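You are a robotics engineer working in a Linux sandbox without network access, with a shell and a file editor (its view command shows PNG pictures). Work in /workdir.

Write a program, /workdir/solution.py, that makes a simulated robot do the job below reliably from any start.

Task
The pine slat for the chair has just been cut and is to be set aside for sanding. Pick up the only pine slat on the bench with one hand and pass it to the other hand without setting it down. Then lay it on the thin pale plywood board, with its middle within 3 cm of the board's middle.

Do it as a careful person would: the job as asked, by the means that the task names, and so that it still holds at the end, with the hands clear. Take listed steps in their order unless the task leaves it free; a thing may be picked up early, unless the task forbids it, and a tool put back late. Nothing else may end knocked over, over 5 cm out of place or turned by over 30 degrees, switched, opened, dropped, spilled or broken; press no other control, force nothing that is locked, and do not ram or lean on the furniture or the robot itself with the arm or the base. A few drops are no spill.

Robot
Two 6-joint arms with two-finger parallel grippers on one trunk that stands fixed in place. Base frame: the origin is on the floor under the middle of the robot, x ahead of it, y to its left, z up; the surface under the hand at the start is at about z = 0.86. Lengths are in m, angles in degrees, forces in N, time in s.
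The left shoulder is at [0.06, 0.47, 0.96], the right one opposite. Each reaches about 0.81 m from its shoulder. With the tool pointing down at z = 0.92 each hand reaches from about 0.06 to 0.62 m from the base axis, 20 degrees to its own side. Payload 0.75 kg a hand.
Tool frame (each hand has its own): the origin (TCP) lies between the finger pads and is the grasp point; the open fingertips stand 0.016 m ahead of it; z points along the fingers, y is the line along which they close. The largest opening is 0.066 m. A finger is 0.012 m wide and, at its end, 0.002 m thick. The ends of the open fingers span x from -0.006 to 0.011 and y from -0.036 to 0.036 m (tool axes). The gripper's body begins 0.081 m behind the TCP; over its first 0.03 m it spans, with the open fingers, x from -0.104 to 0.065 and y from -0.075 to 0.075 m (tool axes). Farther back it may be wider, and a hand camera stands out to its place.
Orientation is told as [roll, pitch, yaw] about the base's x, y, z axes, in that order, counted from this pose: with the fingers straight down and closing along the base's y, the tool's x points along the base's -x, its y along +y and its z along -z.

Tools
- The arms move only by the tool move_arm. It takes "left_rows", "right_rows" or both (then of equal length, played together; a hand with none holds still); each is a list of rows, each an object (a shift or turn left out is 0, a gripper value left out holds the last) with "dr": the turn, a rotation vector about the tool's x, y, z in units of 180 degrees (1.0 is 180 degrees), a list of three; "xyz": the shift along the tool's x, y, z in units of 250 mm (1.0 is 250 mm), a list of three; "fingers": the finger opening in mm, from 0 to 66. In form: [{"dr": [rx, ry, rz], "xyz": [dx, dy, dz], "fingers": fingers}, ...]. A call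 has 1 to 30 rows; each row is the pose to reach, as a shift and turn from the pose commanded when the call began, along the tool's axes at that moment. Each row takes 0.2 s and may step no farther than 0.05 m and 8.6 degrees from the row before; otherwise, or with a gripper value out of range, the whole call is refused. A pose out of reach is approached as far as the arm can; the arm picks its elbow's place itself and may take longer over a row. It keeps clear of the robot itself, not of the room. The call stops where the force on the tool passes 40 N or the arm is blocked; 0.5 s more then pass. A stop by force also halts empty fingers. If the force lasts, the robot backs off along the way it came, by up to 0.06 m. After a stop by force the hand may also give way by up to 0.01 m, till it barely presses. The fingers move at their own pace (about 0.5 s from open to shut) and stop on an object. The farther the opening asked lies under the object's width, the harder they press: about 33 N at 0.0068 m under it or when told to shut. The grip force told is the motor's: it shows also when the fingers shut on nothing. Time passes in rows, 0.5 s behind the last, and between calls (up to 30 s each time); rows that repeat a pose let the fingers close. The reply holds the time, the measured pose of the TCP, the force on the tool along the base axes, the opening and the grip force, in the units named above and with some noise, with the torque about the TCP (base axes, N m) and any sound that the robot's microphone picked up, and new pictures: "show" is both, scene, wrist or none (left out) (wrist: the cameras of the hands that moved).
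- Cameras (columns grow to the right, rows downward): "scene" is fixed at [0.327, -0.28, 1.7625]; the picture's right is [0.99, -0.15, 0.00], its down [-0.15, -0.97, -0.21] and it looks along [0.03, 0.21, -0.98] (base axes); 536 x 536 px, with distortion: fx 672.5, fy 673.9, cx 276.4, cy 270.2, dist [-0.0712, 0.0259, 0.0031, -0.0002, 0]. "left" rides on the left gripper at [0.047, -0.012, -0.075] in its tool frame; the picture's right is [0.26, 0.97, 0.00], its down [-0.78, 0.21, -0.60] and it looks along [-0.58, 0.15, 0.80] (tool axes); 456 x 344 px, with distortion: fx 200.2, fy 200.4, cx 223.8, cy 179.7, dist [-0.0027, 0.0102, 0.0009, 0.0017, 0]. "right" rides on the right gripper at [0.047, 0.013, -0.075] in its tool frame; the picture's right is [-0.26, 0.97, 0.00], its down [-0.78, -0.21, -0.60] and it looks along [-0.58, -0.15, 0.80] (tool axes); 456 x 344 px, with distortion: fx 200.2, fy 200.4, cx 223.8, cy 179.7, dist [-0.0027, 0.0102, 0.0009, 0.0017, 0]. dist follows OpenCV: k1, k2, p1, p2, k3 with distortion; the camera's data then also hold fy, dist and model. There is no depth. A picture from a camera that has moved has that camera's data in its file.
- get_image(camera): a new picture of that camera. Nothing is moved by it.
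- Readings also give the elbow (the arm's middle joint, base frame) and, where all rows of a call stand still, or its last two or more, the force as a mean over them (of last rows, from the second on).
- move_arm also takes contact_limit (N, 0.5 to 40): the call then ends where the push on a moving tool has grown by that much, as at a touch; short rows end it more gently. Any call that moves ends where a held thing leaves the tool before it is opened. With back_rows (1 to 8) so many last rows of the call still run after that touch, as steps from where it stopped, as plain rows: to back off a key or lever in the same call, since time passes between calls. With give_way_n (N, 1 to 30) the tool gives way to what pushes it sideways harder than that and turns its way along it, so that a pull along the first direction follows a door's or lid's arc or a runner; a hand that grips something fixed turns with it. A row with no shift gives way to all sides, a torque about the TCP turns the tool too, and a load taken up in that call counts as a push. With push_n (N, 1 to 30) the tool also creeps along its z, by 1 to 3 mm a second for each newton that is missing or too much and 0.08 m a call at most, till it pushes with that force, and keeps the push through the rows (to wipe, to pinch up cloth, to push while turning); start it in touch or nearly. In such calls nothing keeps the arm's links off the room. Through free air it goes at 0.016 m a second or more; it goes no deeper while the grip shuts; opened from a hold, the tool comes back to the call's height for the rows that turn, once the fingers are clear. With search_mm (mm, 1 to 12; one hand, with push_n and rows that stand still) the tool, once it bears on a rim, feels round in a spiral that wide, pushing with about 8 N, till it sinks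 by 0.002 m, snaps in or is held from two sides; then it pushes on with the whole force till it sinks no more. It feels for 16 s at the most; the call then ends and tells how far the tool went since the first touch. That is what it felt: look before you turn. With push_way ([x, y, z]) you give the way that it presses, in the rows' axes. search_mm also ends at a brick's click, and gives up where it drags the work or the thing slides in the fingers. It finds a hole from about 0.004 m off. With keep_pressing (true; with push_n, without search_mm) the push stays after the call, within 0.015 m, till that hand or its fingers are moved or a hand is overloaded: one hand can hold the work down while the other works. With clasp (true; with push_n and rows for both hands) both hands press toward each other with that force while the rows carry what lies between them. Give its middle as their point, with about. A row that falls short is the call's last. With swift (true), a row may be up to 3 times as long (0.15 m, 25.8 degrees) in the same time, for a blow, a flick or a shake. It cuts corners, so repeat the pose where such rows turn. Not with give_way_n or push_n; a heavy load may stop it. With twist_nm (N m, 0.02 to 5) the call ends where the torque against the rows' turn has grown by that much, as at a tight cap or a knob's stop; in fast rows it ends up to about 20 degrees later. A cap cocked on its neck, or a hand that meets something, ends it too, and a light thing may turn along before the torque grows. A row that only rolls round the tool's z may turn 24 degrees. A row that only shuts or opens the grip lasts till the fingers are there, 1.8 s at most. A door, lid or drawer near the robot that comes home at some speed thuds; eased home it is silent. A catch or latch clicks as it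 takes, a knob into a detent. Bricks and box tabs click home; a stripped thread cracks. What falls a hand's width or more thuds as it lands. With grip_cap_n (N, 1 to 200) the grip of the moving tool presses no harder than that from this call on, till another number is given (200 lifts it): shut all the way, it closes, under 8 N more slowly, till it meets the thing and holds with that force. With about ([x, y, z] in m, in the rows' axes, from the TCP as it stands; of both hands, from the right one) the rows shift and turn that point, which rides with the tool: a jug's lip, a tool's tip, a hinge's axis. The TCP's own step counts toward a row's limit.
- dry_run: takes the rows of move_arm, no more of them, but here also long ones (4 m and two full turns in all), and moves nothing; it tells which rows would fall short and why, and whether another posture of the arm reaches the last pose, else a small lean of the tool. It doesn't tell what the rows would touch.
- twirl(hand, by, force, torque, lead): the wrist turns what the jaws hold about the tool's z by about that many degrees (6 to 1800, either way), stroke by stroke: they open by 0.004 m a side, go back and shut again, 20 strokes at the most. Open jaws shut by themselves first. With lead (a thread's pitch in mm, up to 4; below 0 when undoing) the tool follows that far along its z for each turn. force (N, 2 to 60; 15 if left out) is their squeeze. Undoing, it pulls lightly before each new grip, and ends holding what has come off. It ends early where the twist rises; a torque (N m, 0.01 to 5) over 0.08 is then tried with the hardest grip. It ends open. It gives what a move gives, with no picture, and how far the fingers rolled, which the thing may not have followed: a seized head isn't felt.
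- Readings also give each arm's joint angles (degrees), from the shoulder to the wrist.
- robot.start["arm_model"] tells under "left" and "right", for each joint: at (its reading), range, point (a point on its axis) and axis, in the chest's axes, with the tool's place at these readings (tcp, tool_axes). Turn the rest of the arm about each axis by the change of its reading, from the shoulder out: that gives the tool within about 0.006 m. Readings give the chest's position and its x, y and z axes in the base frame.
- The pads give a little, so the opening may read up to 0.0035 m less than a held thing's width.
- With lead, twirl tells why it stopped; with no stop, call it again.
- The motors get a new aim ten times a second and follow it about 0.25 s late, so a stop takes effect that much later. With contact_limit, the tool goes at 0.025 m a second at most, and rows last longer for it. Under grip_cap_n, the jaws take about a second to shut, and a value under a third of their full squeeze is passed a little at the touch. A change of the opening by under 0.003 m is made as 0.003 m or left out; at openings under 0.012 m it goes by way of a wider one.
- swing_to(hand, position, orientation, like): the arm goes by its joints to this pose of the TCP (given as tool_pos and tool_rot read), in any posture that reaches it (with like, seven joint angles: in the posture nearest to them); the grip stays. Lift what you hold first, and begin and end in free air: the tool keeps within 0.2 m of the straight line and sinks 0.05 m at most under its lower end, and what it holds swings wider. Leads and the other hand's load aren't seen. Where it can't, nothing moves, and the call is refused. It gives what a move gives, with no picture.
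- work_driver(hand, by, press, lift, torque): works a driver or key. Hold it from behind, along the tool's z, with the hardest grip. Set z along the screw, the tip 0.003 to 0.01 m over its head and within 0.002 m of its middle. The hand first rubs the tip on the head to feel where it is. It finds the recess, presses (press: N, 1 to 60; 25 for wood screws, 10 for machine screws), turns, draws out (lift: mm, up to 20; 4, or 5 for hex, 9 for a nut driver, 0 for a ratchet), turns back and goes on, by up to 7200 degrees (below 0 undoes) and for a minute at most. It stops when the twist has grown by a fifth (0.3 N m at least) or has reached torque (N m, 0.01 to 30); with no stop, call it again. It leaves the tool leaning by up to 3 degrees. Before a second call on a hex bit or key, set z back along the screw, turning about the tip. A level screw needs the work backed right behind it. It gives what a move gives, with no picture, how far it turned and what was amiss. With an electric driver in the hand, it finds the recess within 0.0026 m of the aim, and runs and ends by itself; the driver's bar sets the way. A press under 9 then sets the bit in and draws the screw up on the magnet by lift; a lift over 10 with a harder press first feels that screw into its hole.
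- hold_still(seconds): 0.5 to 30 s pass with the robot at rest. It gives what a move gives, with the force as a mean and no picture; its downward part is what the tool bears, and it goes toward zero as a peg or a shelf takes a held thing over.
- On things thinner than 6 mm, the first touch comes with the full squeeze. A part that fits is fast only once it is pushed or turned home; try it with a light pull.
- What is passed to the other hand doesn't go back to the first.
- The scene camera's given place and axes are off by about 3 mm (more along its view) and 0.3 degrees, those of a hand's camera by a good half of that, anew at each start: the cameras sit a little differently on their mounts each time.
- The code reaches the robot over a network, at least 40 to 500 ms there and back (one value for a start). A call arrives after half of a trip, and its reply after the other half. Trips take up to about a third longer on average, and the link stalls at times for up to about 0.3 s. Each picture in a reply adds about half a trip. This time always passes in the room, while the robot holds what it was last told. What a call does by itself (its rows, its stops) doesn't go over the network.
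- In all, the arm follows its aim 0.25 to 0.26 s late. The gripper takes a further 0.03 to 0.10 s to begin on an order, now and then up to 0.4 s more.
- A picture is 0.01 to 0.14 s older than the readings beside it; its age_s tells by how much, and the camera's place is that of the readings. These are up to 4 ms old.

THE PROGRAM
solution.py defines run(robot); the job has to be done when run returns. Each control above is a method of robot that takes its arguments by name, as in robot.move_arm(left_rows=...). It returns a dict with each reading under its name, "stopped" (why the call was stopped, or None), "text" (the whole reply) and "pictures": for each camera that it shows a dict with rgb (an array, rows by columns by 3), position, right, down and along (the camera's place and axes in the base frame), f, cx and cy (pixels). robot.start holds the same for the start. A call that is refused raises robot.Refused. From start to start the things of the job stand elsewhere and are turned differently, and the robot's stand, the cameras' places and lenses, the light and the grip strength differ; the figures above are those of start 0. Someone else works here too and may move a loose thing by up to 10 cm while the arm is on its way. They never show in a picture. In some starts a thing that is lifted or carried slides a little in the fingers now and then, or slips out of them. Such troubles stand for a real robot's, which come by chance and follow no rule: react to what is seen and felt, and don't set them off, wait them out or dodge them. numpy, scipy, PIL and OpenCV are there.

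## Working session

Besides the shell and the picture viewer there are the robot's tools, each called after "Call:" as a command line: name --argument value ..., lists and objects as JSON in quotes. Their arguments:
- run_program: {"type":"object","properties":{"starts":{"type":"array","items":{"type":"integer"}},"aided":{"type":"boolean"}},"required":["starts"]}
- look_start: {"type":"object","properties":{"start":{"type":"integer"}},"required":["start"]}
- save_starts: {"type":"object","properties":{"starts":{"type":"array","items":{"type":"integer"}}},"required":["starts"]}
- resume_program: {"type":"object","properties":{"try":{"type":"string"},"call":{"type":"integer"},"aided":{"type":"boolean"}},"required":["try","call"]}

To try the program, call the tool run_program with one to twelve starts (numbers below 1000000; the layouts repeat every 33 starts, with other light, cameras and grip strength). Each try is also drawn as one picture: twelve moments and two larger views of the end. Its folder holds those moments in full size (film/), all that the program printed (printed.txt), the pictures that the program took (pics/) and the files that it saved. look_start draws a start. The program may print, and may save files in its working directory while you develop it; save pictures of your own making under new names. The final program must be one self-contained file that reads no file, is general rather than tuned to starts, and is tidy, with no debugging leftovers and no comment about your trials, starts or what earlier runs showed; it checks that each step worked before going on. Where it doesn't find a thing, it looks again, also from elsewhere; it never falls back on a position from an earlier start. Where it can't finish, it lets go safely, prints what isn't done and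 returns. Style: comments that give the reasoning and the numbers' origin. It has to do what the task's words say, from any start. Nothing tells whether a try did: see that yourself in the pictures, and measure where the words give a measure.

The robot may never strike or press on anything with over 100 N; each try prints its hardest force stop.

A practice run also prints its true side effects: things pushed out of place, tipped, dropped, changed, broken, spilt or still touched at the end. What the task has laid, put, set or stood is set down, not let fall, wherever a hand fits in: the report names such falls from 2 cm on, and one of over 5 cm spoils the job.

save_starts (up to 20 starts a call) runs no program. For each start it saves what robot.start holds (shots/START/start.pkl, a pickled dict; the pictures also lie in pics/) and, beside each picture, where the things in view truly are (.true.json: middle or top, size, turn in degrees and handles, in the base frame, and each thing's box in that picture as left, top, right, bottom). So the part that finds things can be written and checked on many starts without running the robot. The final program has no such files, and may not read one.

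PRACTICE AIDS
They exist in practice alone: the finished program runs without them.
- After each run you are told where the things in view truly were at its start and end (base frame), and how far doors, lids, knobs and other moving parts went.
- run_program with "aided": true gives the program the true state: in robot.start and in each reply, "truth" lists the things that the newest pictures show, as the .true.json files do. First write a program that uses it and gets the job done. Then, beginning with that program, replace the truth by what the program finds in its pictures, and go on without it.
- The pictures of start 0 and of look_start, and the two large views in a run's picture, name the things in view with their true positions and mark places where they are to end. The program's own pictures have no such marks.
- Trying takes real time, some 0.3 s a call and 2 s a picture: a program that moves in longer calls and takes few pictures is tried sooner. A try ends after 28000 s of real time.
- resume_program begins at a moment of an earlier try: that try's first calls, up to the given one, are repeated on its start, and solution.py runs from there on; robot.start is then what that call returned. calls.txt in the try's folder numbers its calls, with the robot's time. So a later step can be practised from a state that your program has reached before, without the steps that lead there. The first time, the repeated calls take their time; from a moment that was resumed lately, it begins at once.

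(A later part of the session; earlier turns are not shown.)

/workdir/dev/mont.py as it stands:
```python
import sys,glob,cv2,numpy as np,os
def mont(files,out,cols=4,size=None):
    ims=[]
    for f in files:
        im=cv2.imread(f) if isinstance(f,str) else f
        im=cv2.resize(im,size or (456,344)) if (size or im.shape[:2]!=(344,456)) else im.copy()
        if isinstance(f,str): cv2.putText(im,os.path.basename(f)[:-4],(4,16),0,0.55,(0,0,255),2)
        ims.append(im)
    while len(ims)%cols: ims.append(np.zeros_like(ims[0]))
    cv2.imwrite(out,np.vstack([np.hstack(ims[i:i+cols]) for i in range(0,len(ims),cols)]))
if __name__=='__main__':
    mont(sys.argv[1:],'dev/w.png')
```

```bash
cd /workdir; cat dev/debug.py; cat dev/build.sh; cat dev/res.py; cat dev/ov.py; cat dev/common.py; ls runs
```

```text
# ======== development logging (not part of the final program) ========
import pickle as _pk, sys as _sys
_LOG=[]; _STATE={}
np.set_printoptions(precision=1,suppress=True,linewidth=220)
def _who(n=3):
    f=_sys._getframe(2); names=[]
    while f and len(names)<n:
        if f.f_code.co_name not in ('send','move','look','<listcomp>','run','_call','do','sight'): names.append(f.f_code.co_name)
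        f=f.f_back
    return '<'.join(names[:2])
def _tr(r):
    o=''
    for t in r.get('truth') or []:
        if 'pine slat' in t['name']: o+=f" S{t['centre']} y{t['yaw']} t{t['tilt']}"
        if 'plywood shim' in t['name'] and t['centre']!=_STATE.get('b'): o+=f" B{t['centre']} y{t['yaw']}"; _STATE['b']=t['centre']
    return o
class _Rec:
    def __init__(s,robot): s._r=robot; s.start=robot.start; s.Refused=robot.Refused; s.n=0
    def __getattr__(s,name):
        def _call(**kw):
            r=getattr(s._r,name)(**kw); s.n+=1; _STATE['n']=s.n; _STATE['r']=r
            _LOG.append(('call',s.n,name,_who(),kw,{k:v for k,v in r.items() if k!='pictures'}))
            if name=='move_arm' and kw.get('show')=='scene': print(f'{s.n:3d} scene',_tr(r))
            elif name=='move_arm' and 'show' in kw and not r['stopped']: pass
            elif name=='move_arm':
                o=f"{s.n:3d} t{r['time_s']:.0f} {_who()}"
                for h in ('left','right'):
                    if h+'_rows' in kw: o+=f" {h[0].upper()}x{len(kw[h+'_rows'])} {np.array(r[h+'_tool_pos'])*1000} {np.array(r[h+'_tool_rot'])} F{np.array(r[h+'_contact_force'])} w{r[h+'_gripper_width']*1000:.1f} g{r[h+'_grip_force']:.0f}"
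                print(o+_tr(r)+(' STOP '+r['stopped'] if r['stopped'] else ''))
            elif name=='get_image' and r.get('truth') and kw['camera']=='scene': print(f'{s.n:3d} scene',_tr(r))
            return r
        return _call
_fit=View.fit
def _lfit(self,guess,size,spread,pivot=0.0,span=(-1.0,1.0),**kw):
    f=_fit(self,guess,size,spread,pivot,span,**kw)
    cam=[c for c,p in _STATE['r'].get('pictures',{}).items() if p is self.picture]; cam=cam[0] if cam else '?'
    d=guess.inverse()@f.pose; a=np.array([pivot,0,0])
    o=f"{_STATE['n']:3d}    fit {cam} {'B' if size[1]>0.1 else 'S'} {_who()} sides{f.sides*100} ends{f.ends*100} d{(d.point(a)-a)*1000} ypr{Rotation.from_matrix(d.axes).as_euler('ZYX',degrees=True)}"
    if cam in SIDE:
        r=_STATE['r']; t=f.pose.inverse()@Pose(r[cam+'_tool_pos'],turn('xyz',r[cam+'_tool_rot'])@TOOL_DOWN)
        o+=f" tcp{t.place*1000} {Rotation.from_matrix(t.axes@TOOL_DOWN).as_euler('ZYX',degrees=True)}"
    else: o+=f" at{f.pose.place*1000} {f.pose.yaw:.1f}"
    if not _who().startswith('find'): print(o)
    pic={k:v for k,v in self.picture.items() if k!='rgb'}
    _LOG.append(('fit',_STATE['n'],cam,_who(),pic,(guess.place,guess.axes),size,spread,pivot,span,(f.pose.place,f.pose.axes),f.sides,f.ends,kw))
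    return f
View.fit=_lfit
_find=View.find
def _lfind(self,size):
    f=_find(self,size); print(f"{_STATE['n']:3d}    find {size*1000} q{f.quality():.2f} sides{f.sides*100} ends{f.ends*100} at{f.pose.place*1000} {f.pose.yaw:.1f}"); return f
View.find=_lfind
_run=run
def run(robot):
    import contextlib
    with open('trace.txt','w') as _f, contextlib.redirect_stdout(_f):
        try: _run(_Rec(robot))
        finally: _pk.dump(_LOG,open('log.pkl','wb'))
    for l in open('trace.txt'):
        if l.startswith(('Setback','Not done','Done')): print(l.strip()[:150])
cd /workdir; cat dev/src.py dev/debug.py > solution.py; python3 -c "import solution"
import sys,glob,pickle,re,numpy as np
lo=int(sys.argv[1]); hi=int(sys.argv[2]) if len(sys.argv)>2 else 9999
for run in sorted(glob.glob('runs/*')):
    if not lo<=int(run.split('/')[1].split('_')[0])<=hi: continue
    tr=open(run+'/trace.txt').read().splitlines()
    log=pickle.load(open(run+'/log.pkl','rb')); calls=[e for e in log if e[0]=='call']
    t=calls[-1][5].get('truth') or []; o=''
    s=[x for x in t if 'pine slat' in x['name']]; b=[x for x in t if 'plywood shim' in x['name']]
    if s and b: o=f"true {((np.array(s[0]['centre'])-b[0]['centre'])*1000).round(0)} askew {(s[0]['yaw']-b[0]['yaw'])%180-90:.0f} tilt {s[0]['tilt']}"
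    f=[l for l in tr if ' find ' in l][-2:]; q=[re.search(r'q([\d.]+)',l).group(1) for l in f]
    F=max(np.linalg.norm(c[5][h+'_contact_force']) for c in calls for h in('left','right'))
    stops=[f"{c[1]}:{c[5]['stopped'][-60:] if 'changed by as much' not in c[5]['stopped'] else 'touch'}" for c in calls if c[5]['stopped']]
    print(run[5:],len(calls),'calls',o,'q',q,'Fmax %.0f'%F,stops,[l[:70] for l in tr if l.startswith(('Setback','Not done','Done'))])
import sys,pickle,glob; sys.path.insert(0,'dev')
import cv2,numpy as np
from src import *
from mont import mont
def draw(v,pose,size,im,col,k=1):
    for z in (1,):
        c=np.array([[1,1,z],[1,-1,z],[-1,-1,z],[-1,1,z],[1,1,z]])*size/2
        P=np.vstack([np.linspace(c[i],c[i+1],60 if i%2 else 10) for i in range(4)])
        W=pose.point(P); px=v.project(W[v.camera.local(W)[:,2]>0.01])
        for p in px[v.shows(px)]: cv2.circle(im,tuple(((p+.5)*k-.5).round().astype(int)),0 if k==1 else 1,col,-1)
_F={}
def picture(run,e):
    if run not in _F:
        ns=[c[1] for c in pickle.load(open(run+'/log.pkl','rb')) if c[0]=='call' and c[4].get('show','none')!='none']
        _F[run]=dict(zip(ns,[f for f in sorted(glob.glob(run+'/pics/*.png')) if '/000_' not in f]))
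    pic=dict(e[4]); f=_F[run][e[1]]; pic['rgb']=cv2.imread(f)[...,::-1].copy(); return pic
def overlay(run,ns=None,raw=False):
    log=pickle.load(open(run+'/log.pkl','rb')); out={}
    for e in log:
        if e[0]!='fit' or (ns and e[1] not in ns): continue
        pic=picture(run,e); v=View(pic); k=2 if e[2]=='scene' else 1
        if e[1] not in out: out[e[1]]=[cv2.resize(pic['rgb'][...,::-1],None,fx=k,fy=k,interpolation=cv2.INTER_CUBIC),e[2],v.project(e[10][0])]
        if not raw: draw(v,Pose(*e[10]),e[6],out[e[1]][0],(0,0,255) if e[6][1]<0.1 else (255,0,0),k)
    ims=[]
    for n,(im,cam,c) in out.items():
        if cam=='scene':
            x=int(np.clip(2*c[0]-300,0,1072-600)); y=int(np.clip(2*c[1]-226,0,1072-452)); im=cv2.resize(im[y:y+452,x:x+600],(456,344),interpolation=cv2.INTER_AREA)
        im=im.copy(); cv2.putText(im,f"{run.split('_')[-1]} {n} {cam}",(4,338),0,0.55,(0,255,0),2); ims.append(im)
    return ims
if __name__=='__main__':
    raw='raw' in sys.argv; ims=[]
    for a in sys.argv[1:]:
        if a=='raw': continue
        r,_,ns=a.partition(':'); run=sorted(glob.glob(f'runs/{r}*'))[-1]
        ims+=overlay(run,[int(n) for n in ns.split(',')] if ns else None,raw)
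    mont(ims,'dev/w.png',cols=min(4,len(ims)))
import pickle, json, numpy as np, cv2, glob, os
def start(s): return pickle.load(open(f'shots/{s}/start.pkl','rb'))
def truth(s):
    t=json.load(open(f'shots/{s}/pics/000_scene.true.json'))['things']
    return [x for x in t if 'pine slat' in x['name']][0],[x for x in t if 'plywood shim' in x['name']][0]
def proj(p,P):
    R=np.array([p['right'],p['down'],p['along']]); q=(np.asarray(P)-p['position'])@R.T
    x=q[...,0]/q[...,2]; y=q[...,1]/q[...,2]; k1,k2,p1,p2,k3=p['dist']; r=x*x+y*y; g=1+k1*r+k2*r*r+k3*r**3
    return np.stack([p['f']*(x*g+2*p1*x*y+p2*(r+2*x*x))+p['cx'],p['fy']*(y*g+p1*(r+2*y*y)+2*p2*x*y)+p['cy']],-1)
def rect(t,grow=0):
    a=np.radians(t['yaw']); u=np.array([np.cos(a),np.sin(a),0]); v=np.array([-u[1],u[0],0]); c=np.array(t['centre'],float); c[2]=t['foot_top_z'][1]
    return np.array([c+i*u*(t['size'][0]/2+grow)+j*v*(t['size'][1]/2+grow) for i,j in((1,1),(1,-1),(-1,-1),(-1,1))])
def mask(p,t,grow=0):
    m=np.zeros(p['rgb'].shape[:2],np.uint8); cv2.fillPoly(m,[proj(p,rect(t,grow)).round().astype(np.int32)],1); return m>0
003_start0
004_start16
005_start16
006_start13
006_start17
006_start2
006_start21
006_start25
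006_start30
```

```bash
cd /workdir; python3 dev/res.py 6; cut -c1-260 runs/006_start21/trace.txt
```

```text
006_start13 129 calls true [-6.  1. 53.] askew -19 tilt 15 q ['0.73', '0.73'] Fmax 35 ['38:touch', '39:touch', '40:touch', '49:touch', '50:touch', '51:touch', '62: after the stop); the commanded pose is now the measured one', '69: after the stop); the commanded pose is now the measured one', '84: after the stop); the commanded pose is now the measured one', '95: after the stop); the commanded pose is now the measured one', '97:touch', '98:touch', '99:touch', '103: after the stop); the commanded pose is now the measured one', '106: after the stop); the commanded pose is now the measured one', '108: after the stop); the commanded pose is now the measured one', '113: after the stop); the commanded pose is now the measured one', '120: after the stop); the commanded pose is now the measured one', '122: after the stop); the commanded pose is now the measured one', '127: after the stop); the commanded pose is now the measured one'] ['Setback: the hand met something above the board', 'Setback: the hand met something above the board', 'Setback: the arm did not get to its goal', 'Setback: the arm did not get to its goal', 'Setback: the arm did not get to its goal', 'Setback: the arm did not get to its goal', 'Setback: the arm did not get to its goal', 'Setback: the hand met something above the board', 'Setback: stopped in row 4 (left hand): the force on the tool passed it', 'Setback: the arm did not get to its goal', 'Setback: stopped in row 4 (left hand): the force on the tool passed it', 'Setback: the arm did not get to its goal', 'Not done: too many setbacks']
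006_start17 64 calls true [-2. -3. 15.] askew -15 tilt 0 q ['0.50', '0.40'] Fmax 27 ['43:touch', '44:touch', '45:touch', '58:touch'] ['Setback: the hand met something above the board', 'Done.']
006_start2 92 calls true [-8.  3. 15.] askew 23 tilt 0 q ['0.54', '0.54'] Fmax 34 ['39:touch', '40:touch', '41:touch', '49:touch', '50:touch', '51:touch', '59:touch', '60:touch', '61:touch', '72:touch', '73:touch', '74:touch', '86:touch'] ['Setback: the hand met something above the board', 'Setback: the hand met something above the board', 'Setback: the hand met something above the board', 'Setback: the hand met something above the board', 'Done.']
006_start21 116 calls true [-4.  5. 15.] askew 5 tilt 0 q ['0.50', '0.39'] Fmax 35 ['42:touch', '43:touch', '44:touch', '52:touch', '53:touch', '54:touch', '63:touch', '64:touch', '65:touch', '73:touch', '74:touch', '75:touch', '85:touch', '86:touch', '87:touch', '98:touch', '99:touch', '100:touch', '109:touch', '110:touch'] ['Setback: the hand met something above the board', 'Setback: the hand met something above the board', 'Setback: the hand met something above the board', 'Setback: the hand met something above the board', 'Setback: the hand met something above the board', 'Setback: the hand met something above the board', "Not done: the slat is out of the left hand's reach"]
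006_start25 5 calls true [  57. -181.    6.] askew -19 tilt 0 q ['0.44', '0.37'] Fmax 14 [] ['Not done: the slat and the board were not both found']
006_start30 67 calls true [ 0. -3. 15.] askew 13 tilt 0 q ['0.49', '0.45'] Fmax 32 ['33:touch'] ["Setback: the left hand's camera does not show the slat where it should", "Setback: the left hand's camera does not show the slat where it should", "Setback: the left hand's camera does not show the slat where it should", "Setback: the left hand's camera does not show the slat where it should", 'Done.']
  1 t1 park<survey Lx4 [ 366.8  200.6 1055.5] [0.6 0.8 0. ] F[-6.4  5.2 -8.1] w66.1 g0 Rx4 [ 330.9 -711.6 1051.4] [2.1 2.1 0.1] F[-1.5  1.5 -9.1] w66.1 g0 S[0.526, -0.227, 0.87] y-22.0 t0 B[0.416, 0.007, 0.864] y119.0
  2 t4 park<survey Lx10 [ 293.8  399.5 1101.9] [-0.6 -0.2  0.2] F[11.8 -4.4  5.4] w66.1 g0 Rx10 [ 287.2 -401.5 1099.4] [-1.7 -0.1  0.1] F[-3.6 -1.8 -8.8] w66.1 g0 S[0.526, -0.227, 0.87] y-22.0 t0
  3 scene  S[0.526, -0.227, 0.87] y-22.0 t0
  3    find [270. 140.   9.] q0.70 sides[70.7 72.9] ends[71.1 63.4] at[417.9   4.3 864.5] 28.9
  3    find [300.  38.  20.] q0.71 sides[74.  73.2] ends[63.4 68.1] at[ 525.6 -229.3  870. ] -22.6
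  4 t10 take<pick Rx8 [ 384.7 -170.2 1060.7] [ -0.3 -30.5 -22.6] F[ -8.1 -13.4  -7.5] w66.1 g0 S[0.526, -0.227, 0.87] y-22.0 t0
  5 t12 take<pick Rx5 [ 383.7 -166.3  958.5] [  0.6 -30.6 -23.2] F[1.8 1.7 6.4] w66.1 g0 S[0.526, -0.227, 0.87] y-22.0 t0
  6    fit right S take<pick sides[81.  80.6] ends[47.5 77.2] d[ 7.5 -1.9  1.3] ypr[1.8 0.4 0.1] tcp[-163.9    8.8   85.5] [ -2.4 -30.6   0.6]
  7 t15 take<pick Rx6 [ 462.9 -208.5  912.3] [ -0.8 -29.4 -20.7] F[-12.2  -8.4   0.6] w66.1 g0 S[0.526, -0.227, 0.87] y-22.0 t0
  8    fit right S take<pick sides[77.1 80.7] ends[68.8  0. ] d[ 9.   1.  -0.7] ypr[ 0.3 -0.3  0.8] tcp[-82.2  -2.7  41.1] [  0.4 -29.4  -1.8]
  9 t17 take<pick Rx4 [ 477.5 -205.8  888.3] [  1.8 -30.  -20.8] F[-0.6  2.2  6.4] w66.1 g0 S[0.526, -0.227, 0.87] y-22.0 t0
 10    fit right S take<pick sides[70.9 79.8] ends[76.5  0. ] d[ 2.   0.9 -0.5] ypr[ 0.2 -0.7  0. ] tcp[-62.4   3.4  17.1] [  0.2 -29.4   0.7]
 11 t19 take<pick Rx1 [ 477.  -210.9  882.5] [  1.3 -30.9 -21.5] F[2.8 2.  5.6] w66.1 g0 S[0.526, -0.227, 0.87] y-22.0 t0
 12    fit right S take<pick sides[71.3 79.3] ends[77.4  0. ] d[-1.   0.1  0.1] ypr[ 0.  -0.3  0.3] tcp[-58.4  -1.7  11.7] [ -0.3 -30.   -0.2]
 13 t22 fingers<take Rx4 [ 476.8 -210.7  881.4] [  1.1 -31.1 -21.2] F[2.8 2.  7. ] w37.2 g33 S[0.526, -0.227, 0.871] y-22.0 t4
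 14 t24 pick<advance Rx7 [ 473.5 -212.9  947.8] [ -1.3 -29.7 -20.3] F[-0.8 -0.8 -9.4] w37.2 g33 S[0.523, -0.23, 0.938] y-22.0 t2
 15 t25 pick<advance Rx4 [ 476.5 -209.9  971.5] [  0.9 -30.9 -20.8] F[ 0.7 -2.  -9.1] w37.2 g33 S[0.527, -0.226, 0.963] y-22.0 t4
 16    fit right S regard_grip<pick sides[62.5 67. ] ends[33.2  0. ] d[12.   1.4 -0.2] ypr[ 0.1 -0.1 -1. ] tcp[-71.4  -1.6  11.6] [ -0.6 -29.8   1.1]
 17 t31 carry<hand_over Rx24 [ 390.4 -170.7  987.4] [ -0.6 -30.9  90.4] F[-12.7  -6.1  -5.3] w37.2 g33 S[0.395, -0.111, 0.984] y86.0 t3
 18 t33 carry<hand_over Rx4 [ 392.7 -170.   972.3] [  1.  -29.9  89.5] F[-11.8  -7.6  -3.8] w37.2 g33 S[0.397, -0.111, 0.967] y86.0 t2
 19    fit right S regard_grip<hand_over sides[49.1 73.3] ends[78.7  0. ] d[-4.   0.4  0.7] ypr[-0.  -0.8  1.5] tcp[-55.3  -1.7  10.8] [  0.2 -29.1  -0.5]
 20 t37 take<hand_over Lx14 [ 393.    46.5 1060.7] [ -0.7 -28.5 -89. ] F[-14.   15.   -8.5] w66.1 g0 S[0.398, -0.11, 0.968] y86.0 t2
 21 t38 take<hand_over Lx1 [ 391.8   40.9 1051.6] [ -1.4 -29.5 -89.8] F[ 1.6 -2.5  7. ] w66.1 g0 S[0.398, -0.11, 0.968] y86.0 t2
 22    fit left S take<hand_over sides[70.2 67.7] ends[63.  46.1] d[ 7.5 10.3 -9. ] ypr[-4.3  3.6  0.1] tcp[-164.4  -18.6   89. ] [  3.9 -33.9  -0.3]
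 23 t41 take<hand_over Lx7 [402.8 -47.3 995. ] [ -1.6 -25.6 -93.5] F[-18.8  25.2  -8.5] w66.1 g0 S[0.398, -0.11, 0.968] y86.0 t2
 24    fit left S take<hand_over sides[75.6 67.9] ends[73.2  0. ] d[-4.5 -0.4  6.9] ypr[ 1.6  1.9 -0.9] tcp[-69.6   0.3  33.3] [ -2.1 -31.8   1. ]
 25 t43 take<hand_over Lx4 [ 403.5  -50.9 1006.9] [ -1.8 -25.3 -92.8] F[-0.6  2.   2.8] w66.1 g0 S[0.398, -0.11, 0.968] y86.0 t2
 26    fit left S take<hand_over sides[76.1 65.4] ends[64.8  0. ] d[21.   0.3  0.4] ypr[ 0.5 -0.3 -0.2] tcp[-93.4   0.5  43.9] [ -2.  -31.1   0.8]
 27 t45 take<hand_over Lx4 [401.6 -54.8 955.3] [ -3.7 -22.4 -90.4] F[ 12.1 -14.2   3.2] w66.1 g0 S[0.398, -0.11, 0.968] y86.0 t2
 28    fit left S take<hand_over sides[58.7 62.2] ends[61.4  0. ] d[ 9.  -1.7 -0.1] ypr[-0.5  1.  -0.3] tcp[-71.6   2.5  -5.8] [  1.  -29.5  -1. ]
 29 t47 take<hand_over Lx4 [398.8 -59.4 979.7] [ -2.1 -23.4 -91.3] F[ 7.2 -9.8  2.2] w66.1 g0 S[0.398, -0.11, 0.968] y86.0 t2
 30    fit left S take<hand_over sides[72.3 62.8] ends[73.1  0. ] d[-2.5  0.8  1.3] ypr[ 0.3 -0.4 -0.5] tcp[-58.7  -2.7  12.9] [ -0.3 -29.4   0.8]
 31 t50 fingers<take Lx4 [400.9 -57.8 972.4] [ -2.1 -22.8 -91.7] F[ 11.5 -12.7   2.6] w37.6 g33 S[0.397, -0.109, 0.965] y87.0 t2
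 32 t52 fingers<let_go Rx4 [ 394.  -168.   971.5] [  0.9 -30.1  89.6] F[0.4 1.6 1.3] w66.1 g0 S[0.395, -0.11, 0.965] y87.0 t2
 33 t53 let_go<hand_over Rx6 [ 393.8 -186.7 1035. ] [  2.5 -29.4  89.1] F[-0.9  0.6 -8.4] w66.1 g0 S[0.395, -0.11, 0.965] y87.0 t2
 34 t55 park<hand_over Rx4 [ 394.4 -187.  1058.6] [  2.5 -29.3  89. ] F[-0.7  0.6 -8.6] w66.1 g0 S[0.395, -0.11, 0.965] y87.0 t2
 35 t58 park<hand_over Rx14 [ 289.  -399.4 1107.5] [ 1.4 -1.4  0.3] F[8.6 3.5 4.1] w66.1 g0 S[0.395, -0.11, 0.965] y87.0 t2
 36    fit left S regard_grip<hand_over sides[65.6 46.6] ends[77.6  0. ] d[-9.5 -1.8 -3.9] ypr[ 0.3 -2.3  0.9] tcp[-51.7   2.   14.9] [  0.1 -27.7  -1. ]
 37 t64 lay_down<advance Lx24 [351.3  -0.4 986.4] [ -2.2 -27.5  22. ] F[-9.5 25.2 -8.8] w37.2 g31 S[0.397, 0.022, 0.958] y-160.0 t8
 38 t66 carry<lay_down Lx4 [358.5 -17.4 934.6] [ -1.  -27.5  21.7] F[-11.2  24.   -2. ] w37.2 g31 S[0.404, 0.006, 0.904] y-159.0 t10
 39 scene  S[0.405, 0.006, 0.904] y-159.0 t10
 39    fit scene B board_unmoved<lay_down sides[67.6 75.4] ends[71.4 49.6] d[ 1. -0.  0.] ypr[-0.2  0.   0. ] at[418.7   4.8 864.5] 28.8
 39    fit scene S slat_from_above<lay_down sides[53.7 68.4] ends[ 4.1 72.8] d[ 44. -63.   0.] ypr[1.5 0.  0. ] at[480.4 -37.8 919.4] 23.0
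 40 t68 carry<lay_down Lx5 [299.9  27.6 910.1] [  1.2 -28.1  19.5] F[  7.1 -22.5  -1.8] w37.2 g31 S[0.344, 0.053, 0.886] y-159.0 t3
 41 t70 carry<lay_down Lx4 [296.1  28.  926.1] [ -0.9 -27.9  19.9] F[  6.  -19.   -3.8] w37.2 g31 S[0.341, 0.052, 0.902] y-160.0 t3
 42 t72 touch_down<lay_down Lx14 [295.4  26.  910.4] [ -3.6 -27.6  21.5] F[-1.3  5.7 -2.3] w37.2 g31 S[0.341, 0.051, 0.887] y-159.0 t3 STOP stopped in row 10 (left hand): the force on the tool changed by as much as was asked; the commanded pose now lies on the
 43 t73 touch_down<lay_down Lx11 [295.2  26.4 910. ] [ -3.3 -27.4  21.2] F[-1.8  5.6 -2.8] w37.2 g32 S[0.34, 0.051, 0.886] y-159.0 t3 STOP stopped in row 3 (left hand): the force on the tool changed by as much as was asked; the commanded pose now lies on the r
 44 t75 touch_down<lay_down Lx11 [295.2  26.8 909.4] [ -3.1 -27.6  20.8] F[-0.9  6.  -2. ] w37.2 g31 S[0.341, 0.052, 0.886] y-159.0 t3 STOP stopped in row 4 (left hand): the force on the tool changed by as much as was asked; the commanded pose now lies on the 
Setback: the hand met something above the board
 45 t77 recover<<module> Lx6 [294.5  27.4 953.5] [  0.2 -27.4  19.3] F[-0.3 -0.4 -9.3] w37.2 g32 S[0.34, 0.051, 0.929] y-160.0 t3
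 46    fit left S regard_grip<recover sides[73.6 45.5] ends[72.4  0. ] d[ 1.   2.6 -0.8] ypr[-0.3 -2.8  0.1] tcp[-62.   -0.6  15.7] [  0.4 -24.9  -1.1]
 47 t79 lay_down<advance Lx5 [355.3  -2.7 997.9] [ -3.4 -25.4   8. ] F[-11.2  22.7  -7.5] w37.2 g31 S[0.405, 0.005, 0.974] y-174.0 t6
 48 t80 lay_down<advance Lx4 [357.9  -3.9 979.4] [ -2.  -25.    7.3] F[-0.6 -1.5  4.5] w37.2 g31 S[0.407, 0.005, 0.955] y-174.0 t6
 49 t82 carry<lay_down Lx4 [357.7  -2.8 935.6] [ -1.  -24.8   6.8] F[ 2.2 -3.8  5.4] w37.2 g31 S[0.407, 0.008, 0.911] y-173.0 t5
 50 scene  S[0.407, 0.008, 0.91] y-173.0 t5
 50    fit scene B board_unmoved<lay_down sides[68.1 77.7] ends[70.8 61.3] d[0.  1.1 0. ] ypr[-0.3  0.   0. ] at[417.3   5.3 864.5] 28.6
 50    fit scene S slat_from_above<lay_down sides[30.2 50.6] ends[60.2 29.7] d[-1.5 -0.2  0. ] ypr[-1.2  0.   0. ] at[417.6   3.6 919.2] 5.3
 51 t84 carry<lay_down Lx1 [357.7  -1.9 926.7] [ -0.5 -24.6   7.7] F[-1.5  6.7  1.9] w37.2 g32 S[0.406, 0.009, 0.902] y-172.0 t5
 52 t85 touch_down<lay_down Lx14 [357.2  -1.3 926. ] [ -0.3 -24.5   7.7] F[-7.3 17.7 -5.2] w37.2 g31 S[0.406, 0.01, 0.901] y-172.0 t5 STOP stopped in row 3 (left hand): the force on the tool changed by as much as was asked; the commanded pose now lies on the r
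 53 t86 touch_down<lay_down Lx14 [357.3  -0.9 923.9] [ -0.4 -24.6   8. ] F[-6.9 17.2 -5.6] w37.2 g31 S[0.406, 0.011, 0.899] y-172.0 t5 STOP stopped in row 4 (left hand): the force on the tool changed by as much as was asked; the commanded pose now lies on the 
 54 t88 touch_down<lay_down Lx13 [357.3  -1.  922.8] [ -0.4 -24.7   7.9] F[-7.  17.  -5.5] w37.2 g32 S[0.406, 0.011, 0.898] y-172.0 t5 STOP stopped in row 4 (left hand): the force on the tool changed by as much as was asked; the commanded pose now lies on the 
Setback: the hand met something above the board
 55 t89 recover<<module> Lx5 [358.1  -1.8 955.1] [  1.  -24.5   7. ] F[-0.5  5.2 -8.1] w37.2 g32 S[0.407, 0.009, 0.93] y-173.0 t5
 56    fit left S regard_grip<recover sides[66.7 48.9] ends[79.2  0. ] d[-9.5 -0.6  0.9] ypr[-0.3 -0.5  0.1] tcp[-52.2   0.   14.7] [  0.8 -24.4  -1.2]
 57 t92 lay_down<advance Lx6 [355.6  12.4 975.7] [ -1.  -24.5  -7.8] F[ 10.  -22.8   1.5] w37.2 g31 S[0.404, 0.008, 0.953] y172.0 t5
 58 t93 carry<lay_down Lx4 [356.5  12.2 949.8] [ -2.9 -25.   -7.3] F[ 3.7 -8.4  4.1] w37.2 g31 S[0.406, 0.008, 0.928] y172.0 t6
 59 t95 carry<lay_down Lx4 [357.   13.8 938.8] [ -1.9 -24.7  -7.7] F[-2.3  1.   3.3] w37.2 g31 S[0.406, 0.01, 0.917] y172.0 t6
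 60 scene  S[0.406, 0.01, 0.916] y172.0 t6
 60    fit scene B board_unmoved<lay_down sides[61.3 72.5] ends[71.1 66.9] d[-0.   0.4  0. ] ypr[-1.  0.  0.] at[417.7   4.7 864.5] 27.9
 60    fit scene S slat_from_above<lay_down sides[34.8 52. ] ends[55.4 25.7] d[-1.   2.9 -0. ] ypr[-0.6  0.   0. ] at[417.5   6.6 924.1] -9.5
 61 t96 carry<lay_down Lx1 [357.5  14.8 923.1] [ -0.6 -24.2  -7.1] F[-7.5 17.7 -2.6] w37.2 g32 S[0.407, 0.013, 0.9] y173.0 t5
 62 t97 carry<lay_down Lx1 [357.6   9.5 925.9] [ -1.3 -24.6  -7.1] F[-8.8 19.  -3.2] w37.2 g31 S[0.407, 0.007, 0.903] y173.0 t5
 63 t99 touch_down<lay_down Lx14 [357.7   9.3 919.3] [ -0.9 -24.4  -7.1] F[-6.8 12.9 -5.6] w37.2 g31 S[0.407, 0.007, 0.896] y173.0 t5 STOP stopped in row 5 (left hand): the force on the tool changed by as much as was asked; the commanded pose now lies on the r
 64 t100 touch_down<lay_down Lx13 [357.9   8.3 918.7] [ -1.3 -24.6  -6.9] F[-4.8 10.8 -3.9] w37.2 g31 S[0.408, 0.007, 0.896] y173.0 t5 STOP stopped in row 5 (left hand): the force on the tool changed by as much as was asked; the commanded pose now lies on the 
 65 t102 touch_down<lay_down Lx13 [357.4   8.  914.1] [ -1.2 -24.4  -7.2] F[-5.6 12.8 -5.7] w37.2 g31 S[0.407, 0.006, 0.891] y173.0 t6 STOP stopped in row 5 (left hand): the force on the tool changed by as much as was asked; the commanded pose now lies on the 
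Setback: the hand met something above the board
 66 t104 recover<<module> Lx5 [357.4   8.6 955. ] [  0.7 -23.3  -7.9] F[-0.2 -0.3 -9.8] w37.2 g31 S[0.406, 0.006, 0.931] y172.0 t6
 67    fit left S regard_grip<recover sides[65.1 52.8] ends[78.9  0. ] d[ 0.  -0.1 -0.5] ypr[ 0.2  0.5 -0.9] tcp[-61.9  -0.2  15.2] [  0.1 -25.   -0.3]
 68 t109 lay_down<advance Lx20 [425.6  63.  994.9] [   0.9  -26.7 -101.6] F[-18.9  13.1  -8.5] w37.2 g31 S[0.418, 0.014, 1.018] y80.0 t33
 69 t110 lay_down<advance Lx4 [431.4  66.7 979.2] [   0.   -25.3 -101.3] F[-8.6  7.7  0. ] w37.2 g32 S[0.424, 0.017, 1.001] y80.0 t31
 70 t112 carry<lay_down Lx4 [433.6  65.4 936.9] [   0.3  -24.9 -101.4] F[ 3.9 -1.2  5.2] w37.2 g31 S[0.428, 0.015, 0.958] y81.0 t31
 71 scene  S[0.428, 0.015, 0.957] y81.0 t31
 71    fit scene B board_unmoved<lay_down sides[54.  72.9] ends[61.6 65.2] d[-1.5 -0.6  0. ] ypr[-1.1  0.   0. ] at[416.8   3.1 864.5] 27.8
 71    fit scene S slat_from_above<lay_down sides[58.1 20.6] ends[50.9 27.6] d[-13.3  -1.3   0. ] ypr[-10.9   0.    0. ] at[411.6  21.6 920.7] -112.2
 72 t114 carry<lay_down Lx1 [430.2  64.1 928.3] [   0.   -24.7 -101. ] F[ 3.8 -1.8  5.3] w37.2 g32 S[0.425, 0.014, 0.949] y81.0 t30
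 73 t115 touch_down<lay_down Lx14 [429.3  64.8 926. ] [  -0.3  -24.7 -100.5] F[-4.9  4.6 -4.2] w37.2 g31 S[0.425, 0.015, 0.947] y82.0 t30 STOP stopped in row 4 (left hand): the force on the tool changed by as much as was asked; the commanded pose now lies on t
 74 t116 touch_down<lay_down Lx14 [428.9  65.6 926. ] [  -0.6  -24.5 -100.6] F[-8.2  7.9 -2.9] w37.2 g32 S[0.424, 0.015, 0.947] y82.0 t30 STOP stopped in row 2 (left hand): the force on the tool changed by as much as was asked; the commanded pose now lies on t
 75 t117 touch_down<lay_down Lx14 [429.1  64.2 926.3] [  -0.6  -24.9 -100.3] F[-5.   3.7 -2. ] w37.2 g32 S[0.425, 0.014, 0.947] y82.0 t31 STOP stopped in row 5 (left hand): the force on the tool changed by as much as was asked; the commanded pose now lies on t
Setback: the hand met something above the board
 76 t119 recover<<module> Lx5 [427.1  65.1 950. ] [ -2.7 -23.9 -99.7] F[-1.6  0.3 -9.4] w37.2 g31 S[0.422, 0.014, 0.971] y82.0 t30
 77 t120 recover<<module> Lx4 [428.5  64.3 969.8] [  -1.3  -24.7 -100.1] F[ 4.2 -3.8 -7. ] w37.2 g31 S[0.423, 0.014, 0.991] y82.0 t31
 78    fit left S regard_grip<recover sides[27.7 45.6] ends[9. 0.] d[ 0.  -1.4  1.1] ypr[-1.2 -3.1  0.2] tcp[-61.    1.3  14.2] [  1.4 -21.8  -0.4]
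 79 t125 lay_down<advance Lx17 [362.2  29.1 990.3] [ -0.8 -27.1 -23.3] F[-5.7 12.2 -6.7] w37.2 g31 S[0.409, 0.014, 0.996] y159.0 t26
 80 t127 carry<lay_down Lx4 [360.6  26.8 944.6] [ -0.9 -25.7 -23. ] F[ 0.3 -3.4  5.5] w37.2 g31 S[0.409, 0.011, 0.945] y159.0 t20
 81 t127 carry<lay_down Lx1 [361.3  28.5 934.9] [ -0.5 -25.1 -23.2] F[ 0.1 -3.   4.9] w37.2 g31 S[0.41, 0.013, 0.934] y159.0 t20
 82 scene  S[0.41, 0.013, 0.934] y159.0 t20
 82    fit scene B board_unmoved<lay_down sides[63.  75.4] ends[72.4 62.4] d[ 0.  -0.1  0. ] ypr[-0.1  0.   0. ] at[417.9   4.2 864.5] 28.8
 82    fit scene S slat_from_above<lay_down sides[41.2 45.7] ends[71.5 23.6] d[-33.4   2.4  -0. ] ypr[3.6 0.  0. ] at[390.1  23.3 919.3] -19.7
 83 t130 carry<lay_down Lx4 [389.2  12.9 921.9] [  0.3 -24.6 -27.3] F[-10.6  17.8  -4.5] w37.2 g31 S[0.437, -0.006, 0.922] y155.0 t20
 84 t130 carry<lay_down Lx1 [390.   11.9 923.8] [ -0.2 -24.6 -27.2] F[-10.6  15.5  -3.8] w37.2 g32 S[0.438, -0.007, 0.924] y155.0 t20
 85 t132 touch_down<lay_down Lx13 [389.6  11.9 919.2] [ -0.3 -24.4 -27.2] F[-6.5 10.3 -5. ] w37.2 g31 S[0.438, -0.007, 0.918] y155.0 t18 STOP stopped in row 5 (left hand): the force on the tool changed by as much as was asked; the commanded pose now lies on th
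 86 t134 touch_down<lay_down Lx12 [390.   12.2 918.8] [ -0.2 -24.5 -27. ] F[-9.  13.5 -5.4] w37.2 g31 S[0.438, -0.007, 0.917] y155.0 t17 STOP stopped in row 5 (left hand): the force on the tool changed by as much as was asked; the commanded pose now lies on th
 87 t135 touch_down<lay_down Lx12 [390.4  11.8 916.8] [ -0.2 -24.5 -27.2] F[-8.9 13.  -5. ] w37.2 g31 S[0.439, -0.007, 0.914] y155.0 t16 STOP stopped in row 5 (left hand): the force on the tool changed by as much as was asked; the commanded pose now lies on th
Setback: the hand met something above the board
 88 t137 recover<<module> Lx5 [389.9  12.6 951.7] [  0.9 -23.  -27.5] F[  0.8  -0.4 -10.5] w37.2 g31 S[0.437, -0.008, 0.947] y154.0 t14
 89    fit left S regard_grip<recover sides[54.  42.9] ends[32.8  0. ] d[ 9.1 -0.6  0.7] ypr[  0.1 -16.6  -0.2] tcp[-66.4   0.4  16.6] [-0.  -8.4 -0.1]
 90 t142 lay_down<advance Lx20 [426.6  70.6 996.8] [   1.7   -9.8 -119.4] F[-21.9  18.7 -12.2] w37.2 g31 S[0.4, 0.029, 1.013] y59.0 t31
 91 t144 lay_down<advance Lx4 [427.   70.1 988.9] [   1.3   -9.5 -119.8] F[-16.8   9.   -2.3] w37.2 g32 S[0.4, 0.027, 1.001] y59.0 t27
 92 t145 carry<lay_down Lx4 [453.2  70.8 927. ] [  -1.4   -6.9 -117.3] F[-21.4  19.3  -4.7] w37.2 g31 S[0.427, 0.025, 0.93] y62.0 t17
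 93 t146 carry<lay_down Lx4 [450.6  59.4 933.4] [  -0.3   -8.2 -118.2] F[-10.6  10.5  -1.7] w37.2 g30 S[0.424, 0.014, 0.938] y61.0 t18
 94 scene  S[0.424, 0.014, 0.938] y61.0 t18
 94    fit scene B board_unmoved<lay_down sides[53.4 75.3] ends[53.9 45.6] d[0.  0.2 0. ] ypr[0.7 0.  0. ] at[417.8   4.5 864.5] 29.6
 94    fit scene S slat_from_above<lay_down sides[42.6 53.1] ends[50.2 24.7] d[-2.5 32.2 -0. ] ypr[-7.2  0.   0. ] at[443.9  -3.9 916.6] -125.5
 95 t149 carry<lay_down Lx4 [415.1  61.2 912.7] [  -0.6   -8.5 -113.5] F[ 22.3 -26.4  -0.6] w37.2 g31 S[0.393, 0.012, 0.914] y67.0 t14
 96 t150 carry<lay_down Lx4 [413.5  64.4 926.9] [  -0.3   -8.7 -111.8] F[ 14.9 -20.2  -5.7] w37.2 g32 S[0.392, 0.016, 0.935] y67.0 t22
 97 t151 carry<lay_down Lx1 [414.6  65.3 930.1] [   0.    -8.6 -111.3] F[ 15.8 -22.7  -3. ] w37.2 g31 S[0.394, 0.017, 0.939] y68.0 t23
 98 t152 touch_down<lay_down Lx14 [414.1  65.5 931. ] [   0.2   -8.6 -111.4] F[-9.8 10.2 -5.4] w37.2 g32 S[0.393, 0.017, 0.94] y67.0 t24 STOP stopped in row 3 (left hand): the force on the tool changed by as much as was asked; the commanded pose now lies on th
 99 t153 touch_down<lay_down Lx15 [414.   65.4 929.5] [   0.3   -8.6 -111.5] F[-12.9  12.4  -6.1] w37.2 g31 S[0.393, 0.018, 0.939] y67.0 t24 STOP stopped in row 4 (left hand): the force on the tool changed by as much as was asked; the commanded pose now lies o
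100 t155 touch_down<lay_down Lx14 [413.9  65.4 928.4] [   0.2   -8.6 -111.5] F[-12.1  11.5  -6.9] w37.2 g32 S[0.393, 0.018, 0.938] y67.0 t24 STOP stopped in row 4 (left hand): the force on the tool changed by as much as was asked; the commanded pose now lies o
Setback: the hand met something above the board
101 t156 recover<<module> Lx5 [413.8  64.8 963.9] [  -0.5   -8.4 -111.5] F[-6.3  6.5 -8. ] w37.2 g32 S[0.392, 0.018, 0.975] y67.0 t25
102    fit left S regard_grip<recover sides[53.4 51.9] ends[0. 0.] d[ 0.  -1.4  0.7] ypr[ -1.4 -18.1   0. ] tcp[-56.9   1.9  15.1] [1.4 9.7 0.3]
103 t164 lay_down<advance Lx30 [341.7  14.  986.2] [-0.6  9.1 36.4] F[-5.5  9.4 -2.5] w37.2 g31 S[0.379, 0.041, 0.974] y-145.0 t2
104 t165 carry<lay_down Lx5 [364.4 -26.8 936.7] [-0.2  9.7 37.8] F[-9.2 14.  -2.1] w37.2 g32 S[0.405, -0.002, 0.935] y-145.0 t3
105 scene  S[0.403, 0.001, 0.926] y-144.0 t2
105    fit scene B board_unmoved<lay_down sides[51.4 73.7] ends[68.4 49.9] d[-0.5 -0.7  0. ] ypr[-0.6  0.   0. ] at[417.8   3.4 864.5] 28.3
105    fit scene S slat_from_above<lay_down sides[61.7 45.2] ends[58.9 54.9] d[-12.5  -3.9  -0. ] ypr[ 3.  0. -0.] at[406.   -0.8 923.5] 39.4
106 t168 carry<lay_down Lx4 [369.4 -15.6 916.3] [ 1.7  9.8 35.2] F[  8.2 -11.1   4. ] w37.2 g32 S[0.408, 0.011, 0.904] y-147.0 t3
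107 t168 carry<lay_down Lx1 [371.7 -14.9 916. ] [ 1.6  9.8 35.2] F[-7.4  9.  -8.2] w37.2 g32 S[0.41, 0.012, 0.903] y-147.0 t3
108 t169 carry<lay_down Lx1 [372.6 -14.6 918.5] [ 0.9  9.7 34.6] F[  9.9 -15.6  -5.1] w37.2 g32 S[0.412, 0.012, 0.906] y-147.0 t2
109 t170 touch_down<lay_down Lx12 [372.7 -13.9 917. ] [ 1.   9.7 34.7] F[ 11.6 -15.2   4.2] w37.2 g32 S[0.412, 0.013, 0.905] y-147.0 t2 STOP stopped in row 2 (left hand): the force on the tool changed by as much as was asked; the commanded pose now lies on the
110 t173 touch_down<lay_down Lx12 [373.  -15.3 889.2] [ 0.3  9.7 34.5] F[-9.7 14.1 -2.9] w37.2 g32 S[0.412, 0.011, 0.879] y-146.0 t0 STOP stopped in row 9 (left hand): the force on the tool changed by as much as was asked; the commanded pose now lies on the ro
111 scene  S[0.412, 0.012, 0.879] y-146.0 t0
111    fit scene S slat_from_above<lay_down sides[46.6 57.5] ends[72.5 40.2] d[-1.  11.9  0. ] ypr[-4.1  0.   0. ] at[410.   15.3 879. ] 32.0
111    fit scene B board_unmoved<lay_down sides[36.5 75. ] ends[47.9 43.3] d[-1.5  0.4  0. ] ypr[-0.3  0.   0. ] at[416.4   3.9 864.5] 28.7
112 t175 fingers<let_go Lx4 [373.1 -15.1 888.5] [ 0.2  9.7 34.5] F[ 11.4 -14.4   4.4] w66.1 g0 S[0.412, 0.012, 0.879] y-146.0 t0
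113 t177 let_go<lay_down Lx7 [354.   19.9 956.3] [ 1.3  9.7 34.7] F[ 16.4 -24.1   2.6] w66.1 g0 S[0.412, 0.012, 0.879] y-146.0 t0
114 t179 park<survey Lx5 [ 323.7   61.5 1058. ] [ 1.7  9.5 34.6] F[-0.5 -0.4 -8.3] w66.1 g0 S[0.412, 0.012, 0.879] y-146.0 t0
115 t181 park<survey Lx10 [ 287.6  401.6 1104.8] [-2.2 -0.5  0.5] F[10.4 -3.8  6.8] w66.1 g0 S[0.412, 0.012, 0.879] y-146.0 t0
116 scene  S[0.412, 0.012, 0.879] y-146.0 t0
116    find [270. 140.   9.] q0.65 sides[71.7 73. ] ends[50.8 48.5] at[417.7   4.5 864.5] 29.1
116    find [300.  38.  20.] q0.50 sides[44.  68.3] ends[71.8  4. ] at[428.  -44.6 870. ] 30.3
116    find [300.  20.  38.] q0.39 sides[47.  24.5] ends[62.9 41.4] at[447.  -16.6 879. ] 40.1
Not done: the slat is out of the left hand's reach
```

```bash
cd /workdir; python3 dev/ov.py 006_start21:39,46,56,116 006_start30:67 006_start17:64 006_start2:92 006_start25 raw; cp dev/w.png dev/w1.png; cat dev/mont.py; cut -c1-230 runs/006_start25/trace.txt; cut -c1-230 runs/006_start30/trace.txt | sed -n '17,50p'
```

```text
import sys,glob,cv2,numpy as np,os
def mont(files,out,cols=4,size=None):
    ims=[]
    for f in files:
        im=cv2.imread(f) if isinstance(f,str) else f
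        im=cv2.resize(im,size or (456,344)) if (size or im.shape[:2]!=(344,456)) else im.copy()
        if isinstance(f,str): cv2.putText(im,os.path.basename(f)[:-4],(4,16),0,0.55,(0,0,255),2)
        ims.append(im)
    while len(ims)%cols: ims.append(np.zeros_like(ims[0]))
    cv2.imwrite(out,np.vstack([np.hstack(ims[i:i+cols]) for i in range(0,len(ims),cols)]))
if __name__=='__main__':
    mont(sys.argv[1:],'dev/w.png')
  1 t2 park<survey Lx9 [ 292.9  398.1 1098.9] [-0.5  0.5  0. ] F[10.9 -4.8  5.3] w65.9 g0 Rx9 [ 292.7 -398.1 1098.8] [0.5 0.4 0.1] F[9.4 4.5 5.2] w65.9 g0 S[0.47, -0.166, 0.87] y-22.0 t0 B[0.413, 0.015, 0.864] y-93.0
  2 scene  S[0.47, -0.166, 0.87] y-22.0 t0
  2    find [270. 140.   9.] q0.45 sides[36.6 52.9] ends[74.6 17.6] at[414.4  14.3 864.5] -2.5
  2    find [300.  38.  20.] q0.43 sides[48.6 38.8] ends[72.4 13.5] at[ 474.6 -160.4  870. ] -21.6
  2    find [300.  20.  38.] q0.37 sides[22.5 43.7] ends[67.2 30. ] at[ 371.5 -435.8  879. ] -5.1
  3 scene  S[0.47, -0.166, 0.87] y-22.0 t0
  3    find [270. 140.   9.] q0.47 sides[40.2 55.4] ends[75.4 17.6] at[414.4  14.3 864.5] -2.5
  3    find [300.  38.  20.] q0.45 sides[49.7 42.5] ends[70.9 16.4] at[ 475.1 -160.6  870. ] -21.5
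  3    find [300.  20.  38.] q0.37 sides[38.9 33.9] ends[75.2  3.7] at[ 472.9 -161.8  879. ] -19.4
  4 t18 park<survey Lx6 [ 230.4  521.1 1101.1] [-0.6 -0.6 -0.1] F[8.9 2.3 7.9] w65.9 g0 Rx6 [ 230.9 -521.7 1099.7] [ 0.8 -0.6  0. ] F[ 8.9 -1.3  5.1] w65.9 g0 S[0.47, -0.166, 0.87] y-22.0 t0
  5 scene  S[0.47, -0.166, 0.87] y-22.0 t0
  5    find [270. 140.   9.] q0.39 sides[25.1 52.1] ends[71.5 17.6] at[414.5  14.  864.5] -2.5
  5    find [300.  38.  20.] q0.44 sides[48.3 38.2] ends[71.7 18.4] at[ 474.6 -160.5  870. ] -21.4
  5    find [300.  20.  38.] q0.37 sides[22.5 45.5] ends[67.3 30. ] at[ 371.5 -435.7  879. ] -5.2
Not done: the slat and the board were not both found
 15 t30 carry<hand_over Rx24 [ 418.  -157.6  978.7] [ -2. -34.  91.] F[-5.7 -2.4 -6.5] w37.4 g30 S[0.415, -0.083, 0.97] y93.0 t1
 16    fit right S regard_grip<hand_over sides[45.1 68.6] ends[72.9  0. ] d[1.  1.  0.5] ypr[0.1 0.  0.6] tcp[-75.1  -0.9  11.4] [  0.9 -34.   -1.5]
 17 t35 take<hand_over Lx15 [ 417.    73.8 1062. ] [  1.2 -29.5 -90.4] F[-15.2  13.4  -8.1] w66.0 g0 S[0.416, -0.082, 0.972] y93.0 t1
 18 t36 take<hand_over Lx1 [ 416.6   70.3 1054.7] [  0.9 -30.2 -90.9] F[ 2.3 -1.9  6.7] w66.0 g0 S[0.416, -0.082, 0.972] y93.0 t1
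 19    fit left S take<hand_over sides[72.5 75. ] ends[44.4 48.8] d[-4.5 -7.6 -6.5] ypr[1.5 0.6 0. ] tcp[-149.6    8.9   91.8] [ -2.1 -30.8   0.3]
 20 t38 take<hand_over Lx6 [ 407.8   -5.  1004.1] [  0.  -28.9 -88.7] F[-14.3  16.6  -4.8] w66.0 g0 S[0.416, -0.082, 0.973] y93.0 t2
 21    fit left S take<hand_over sides[77.1 77.4] ends[76.1  0. ] d[-11.    1.2   5.9] ypr[-0.1  1.9 -0.4] tcp[-64.2  -2.7  36.5] [  0.  -31.5  -0. ]
 22 t40 take<hand_over Lx4 [412.8 -17.9 976.9] [  0.  -27.6 -88.8] F[-16.9  19.2  -4.9] w66.0 g0 S[0.416, -0.082, 0.973] y93.0 t2
 23    fit left S take<hand_over sides[72.2 72.4] ends[63.  0.] d[ 6.  -0.2  0.9] ypr[ 0.2  1.2 -2. ] tcp[-67.8   1.5   9.3] [ -1.5 -31.3   2.4]
 24 t43 fingers<take Lx4 [413.6 -18.6 977.3] [  0.2 -27.7 -88.9] F[-16.6  19.3  -0.1] w37.7 g30 S[0.416, -0.082, 0.974] y93.0 t2
 25 t45 fingers<let_go Rx4 [ 419.3 -157.1  982.3] [ -2.4 -34.4  91.3] F[ 2.7  1.2 -2.5] w66.0 g0 S[0.416, -0.083, 0.97] y93.0 t2
 26 t46 let_go<hand_over Rx6 [ 418.2 -178.5 1048.8] [ -1.5 -34.3  91. ] F[ 0.3  1.5 -9. ] w66.0 g0 S[0.416, -0.083, 0.97] y93.0 t2
 27 t50 park<hand_over Rx15 [ 290.1 -399.5 1105.6] [ 1.  -1.1  0.1] F[9.4 3.6 3.9] w66.0 g0 S[0.416, -0.083, 0.969] y93.0 t2
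 28    fit left S regard_grip<hand_over sides[64.3 53.2] ends[76.8  0. ] d[ 9.  -2.5  0.9] ypr[-0.1  2.7  0.3] tcp[-70.7   2.5  10. ] [  0.3 -32.7  -0.3]
 29 t56 lay_down<advance Lx23 [378.4  30.4 970.8] [ -0.3 -32.7  20. ] F[-9.6 22.2  0.1] w37.4 g30 S[0.435, 0.053, 0.958] y-159.0 t2
 30 t57 carry<lay_down Lx4 [379.5  26.9 934.3] [ -1.2 -32.6  20.8] F[ 1.1 -3.9  4.7] w37.4 g30 S[0.436, 0.05, 0.921] y-159.0 t2
 31 scene  S[0.436, 0.05, 0.921] y-159.0 t2
 31    fit scene B board_unmoved<lay_down sides[56.  67.7] ends[64.3 20.9] d[ 4.  -1.3  0. ] ypr[-0.7  0.   0. ] at[442.1  47.7 864.5] 6.7
 31    fit scene S slat_from_above<lay_down sides[50.5 56.6] ends[64.2 34.3] d[-3. -1. -0.] ypr[-0.1  0.   0. ] at[435.4  43.4 924. ] 20.0
 32 t59 carry<lay_down Lx1 [380.8  30.7 921.8] [ -0.5 -32.6  20.4] F[ 0.5 -3.8  4.6] w37.4 g30 S[0.437, 0.054, 0.908] y-159.0 t2
 33 t62 touch_down<lay_down Lx14 [382.8  30.9 890.1] [ -0.7 -33.2  20.3] F[-1.4  3.2 -0.5] w37.2 g30 S[0.438, 0.054, 0.879] y-158.0 t1 STOP stopped in row 11 (left hand): the force on the tool changed by as much as was asked; the 
 34 scene  S[0.438, 0.054, 0.879] y-158.0 t1
 34    fit scene S slat_from_above<lay_down sides[41.9 48.5] ends[69.5 43. ] d[-1.  -0.8  0. ] ypr[2.5 0.  0. ] at[437.2  48.6 879. ] 22.1
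 34    fit scene B board_unmoved<lay_down sides[55.1 62.7] ends[58.4 22.5] d[3.  0.8 0. ] ypr[-0.5  0.   0. ] at[440.9  49.5 864.5] 6.9
 35 t64 fingers<let_go Lx4 [382.5  30.8 890.1] [ -0.6 -33.   20. ] F[ 1.7 -3.4  1.4] w65.8 g0 S[0.436, 0.058, 0.879] y-159.0 t0 B[0.436, 0.061, 0.864] y98.0
 36 t66 let_go<lay_down Lx6 [363.3  25.7 946.4] [  1.4 -32.7  19.3] F[-0.1 -0.3 -8.1] w66.0 g0 S[0.436, 0.059, 0.879] y-159.0 t0 B[0.436, 0.062, 0.864] y98.0
 37 t68 park<survey Lx5 [ 354.    39.2 1061.4] [  1.  -32.5  19.4] F[ 0.   1.3 -8.9] w66.0 g0 S[0.436, 0.059, 0.879] y-159.0 t0
 38 t70 park<survey Lx11 [ 292.5  404.5 1103.8] [-2.2 -0.8 -0.2] F[11.  -3.2  5.1] w66.0 g0 S[0.436, 0.059, 0.879] y-159.0 t0
 39 scene  S[0.436, 0.059, 0.879] y-159.0 t0
 39    find [270. 140.   9.] q0.64 sides[68.5 70.4] ends[56.5 49.3] at[437.6  53.2 864.5] 6.0
 39    find [300.  38.  20.] q0.51 sides[34.6 71.5] ends[57.7 51.2] at[436.3   4.5 870. ] 8.0
 39    find [300.  20.  38.] q0.46 sides[51.1 30.7] ends[48.5 74. ] at[452.4  22.5 879. ] 21.3
 40 t79 take<pick Lx12 [ 277.7   -5.7 1062. ] [  0.7 -30.3   7.9] F[-5.3 24.  -9.8] w66.0 g0 S[0.436, 0.059, 0.879] y-159.0 t0
 41 t80 take<pick Lx5 [282.9 -19.2 954.1] [ -0.2 -30.3   7.8] F[ 0.8 -3.6  5.9] w66.0 g0 S[0.436, 0.059, 0.879] y-159.0 t0
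```

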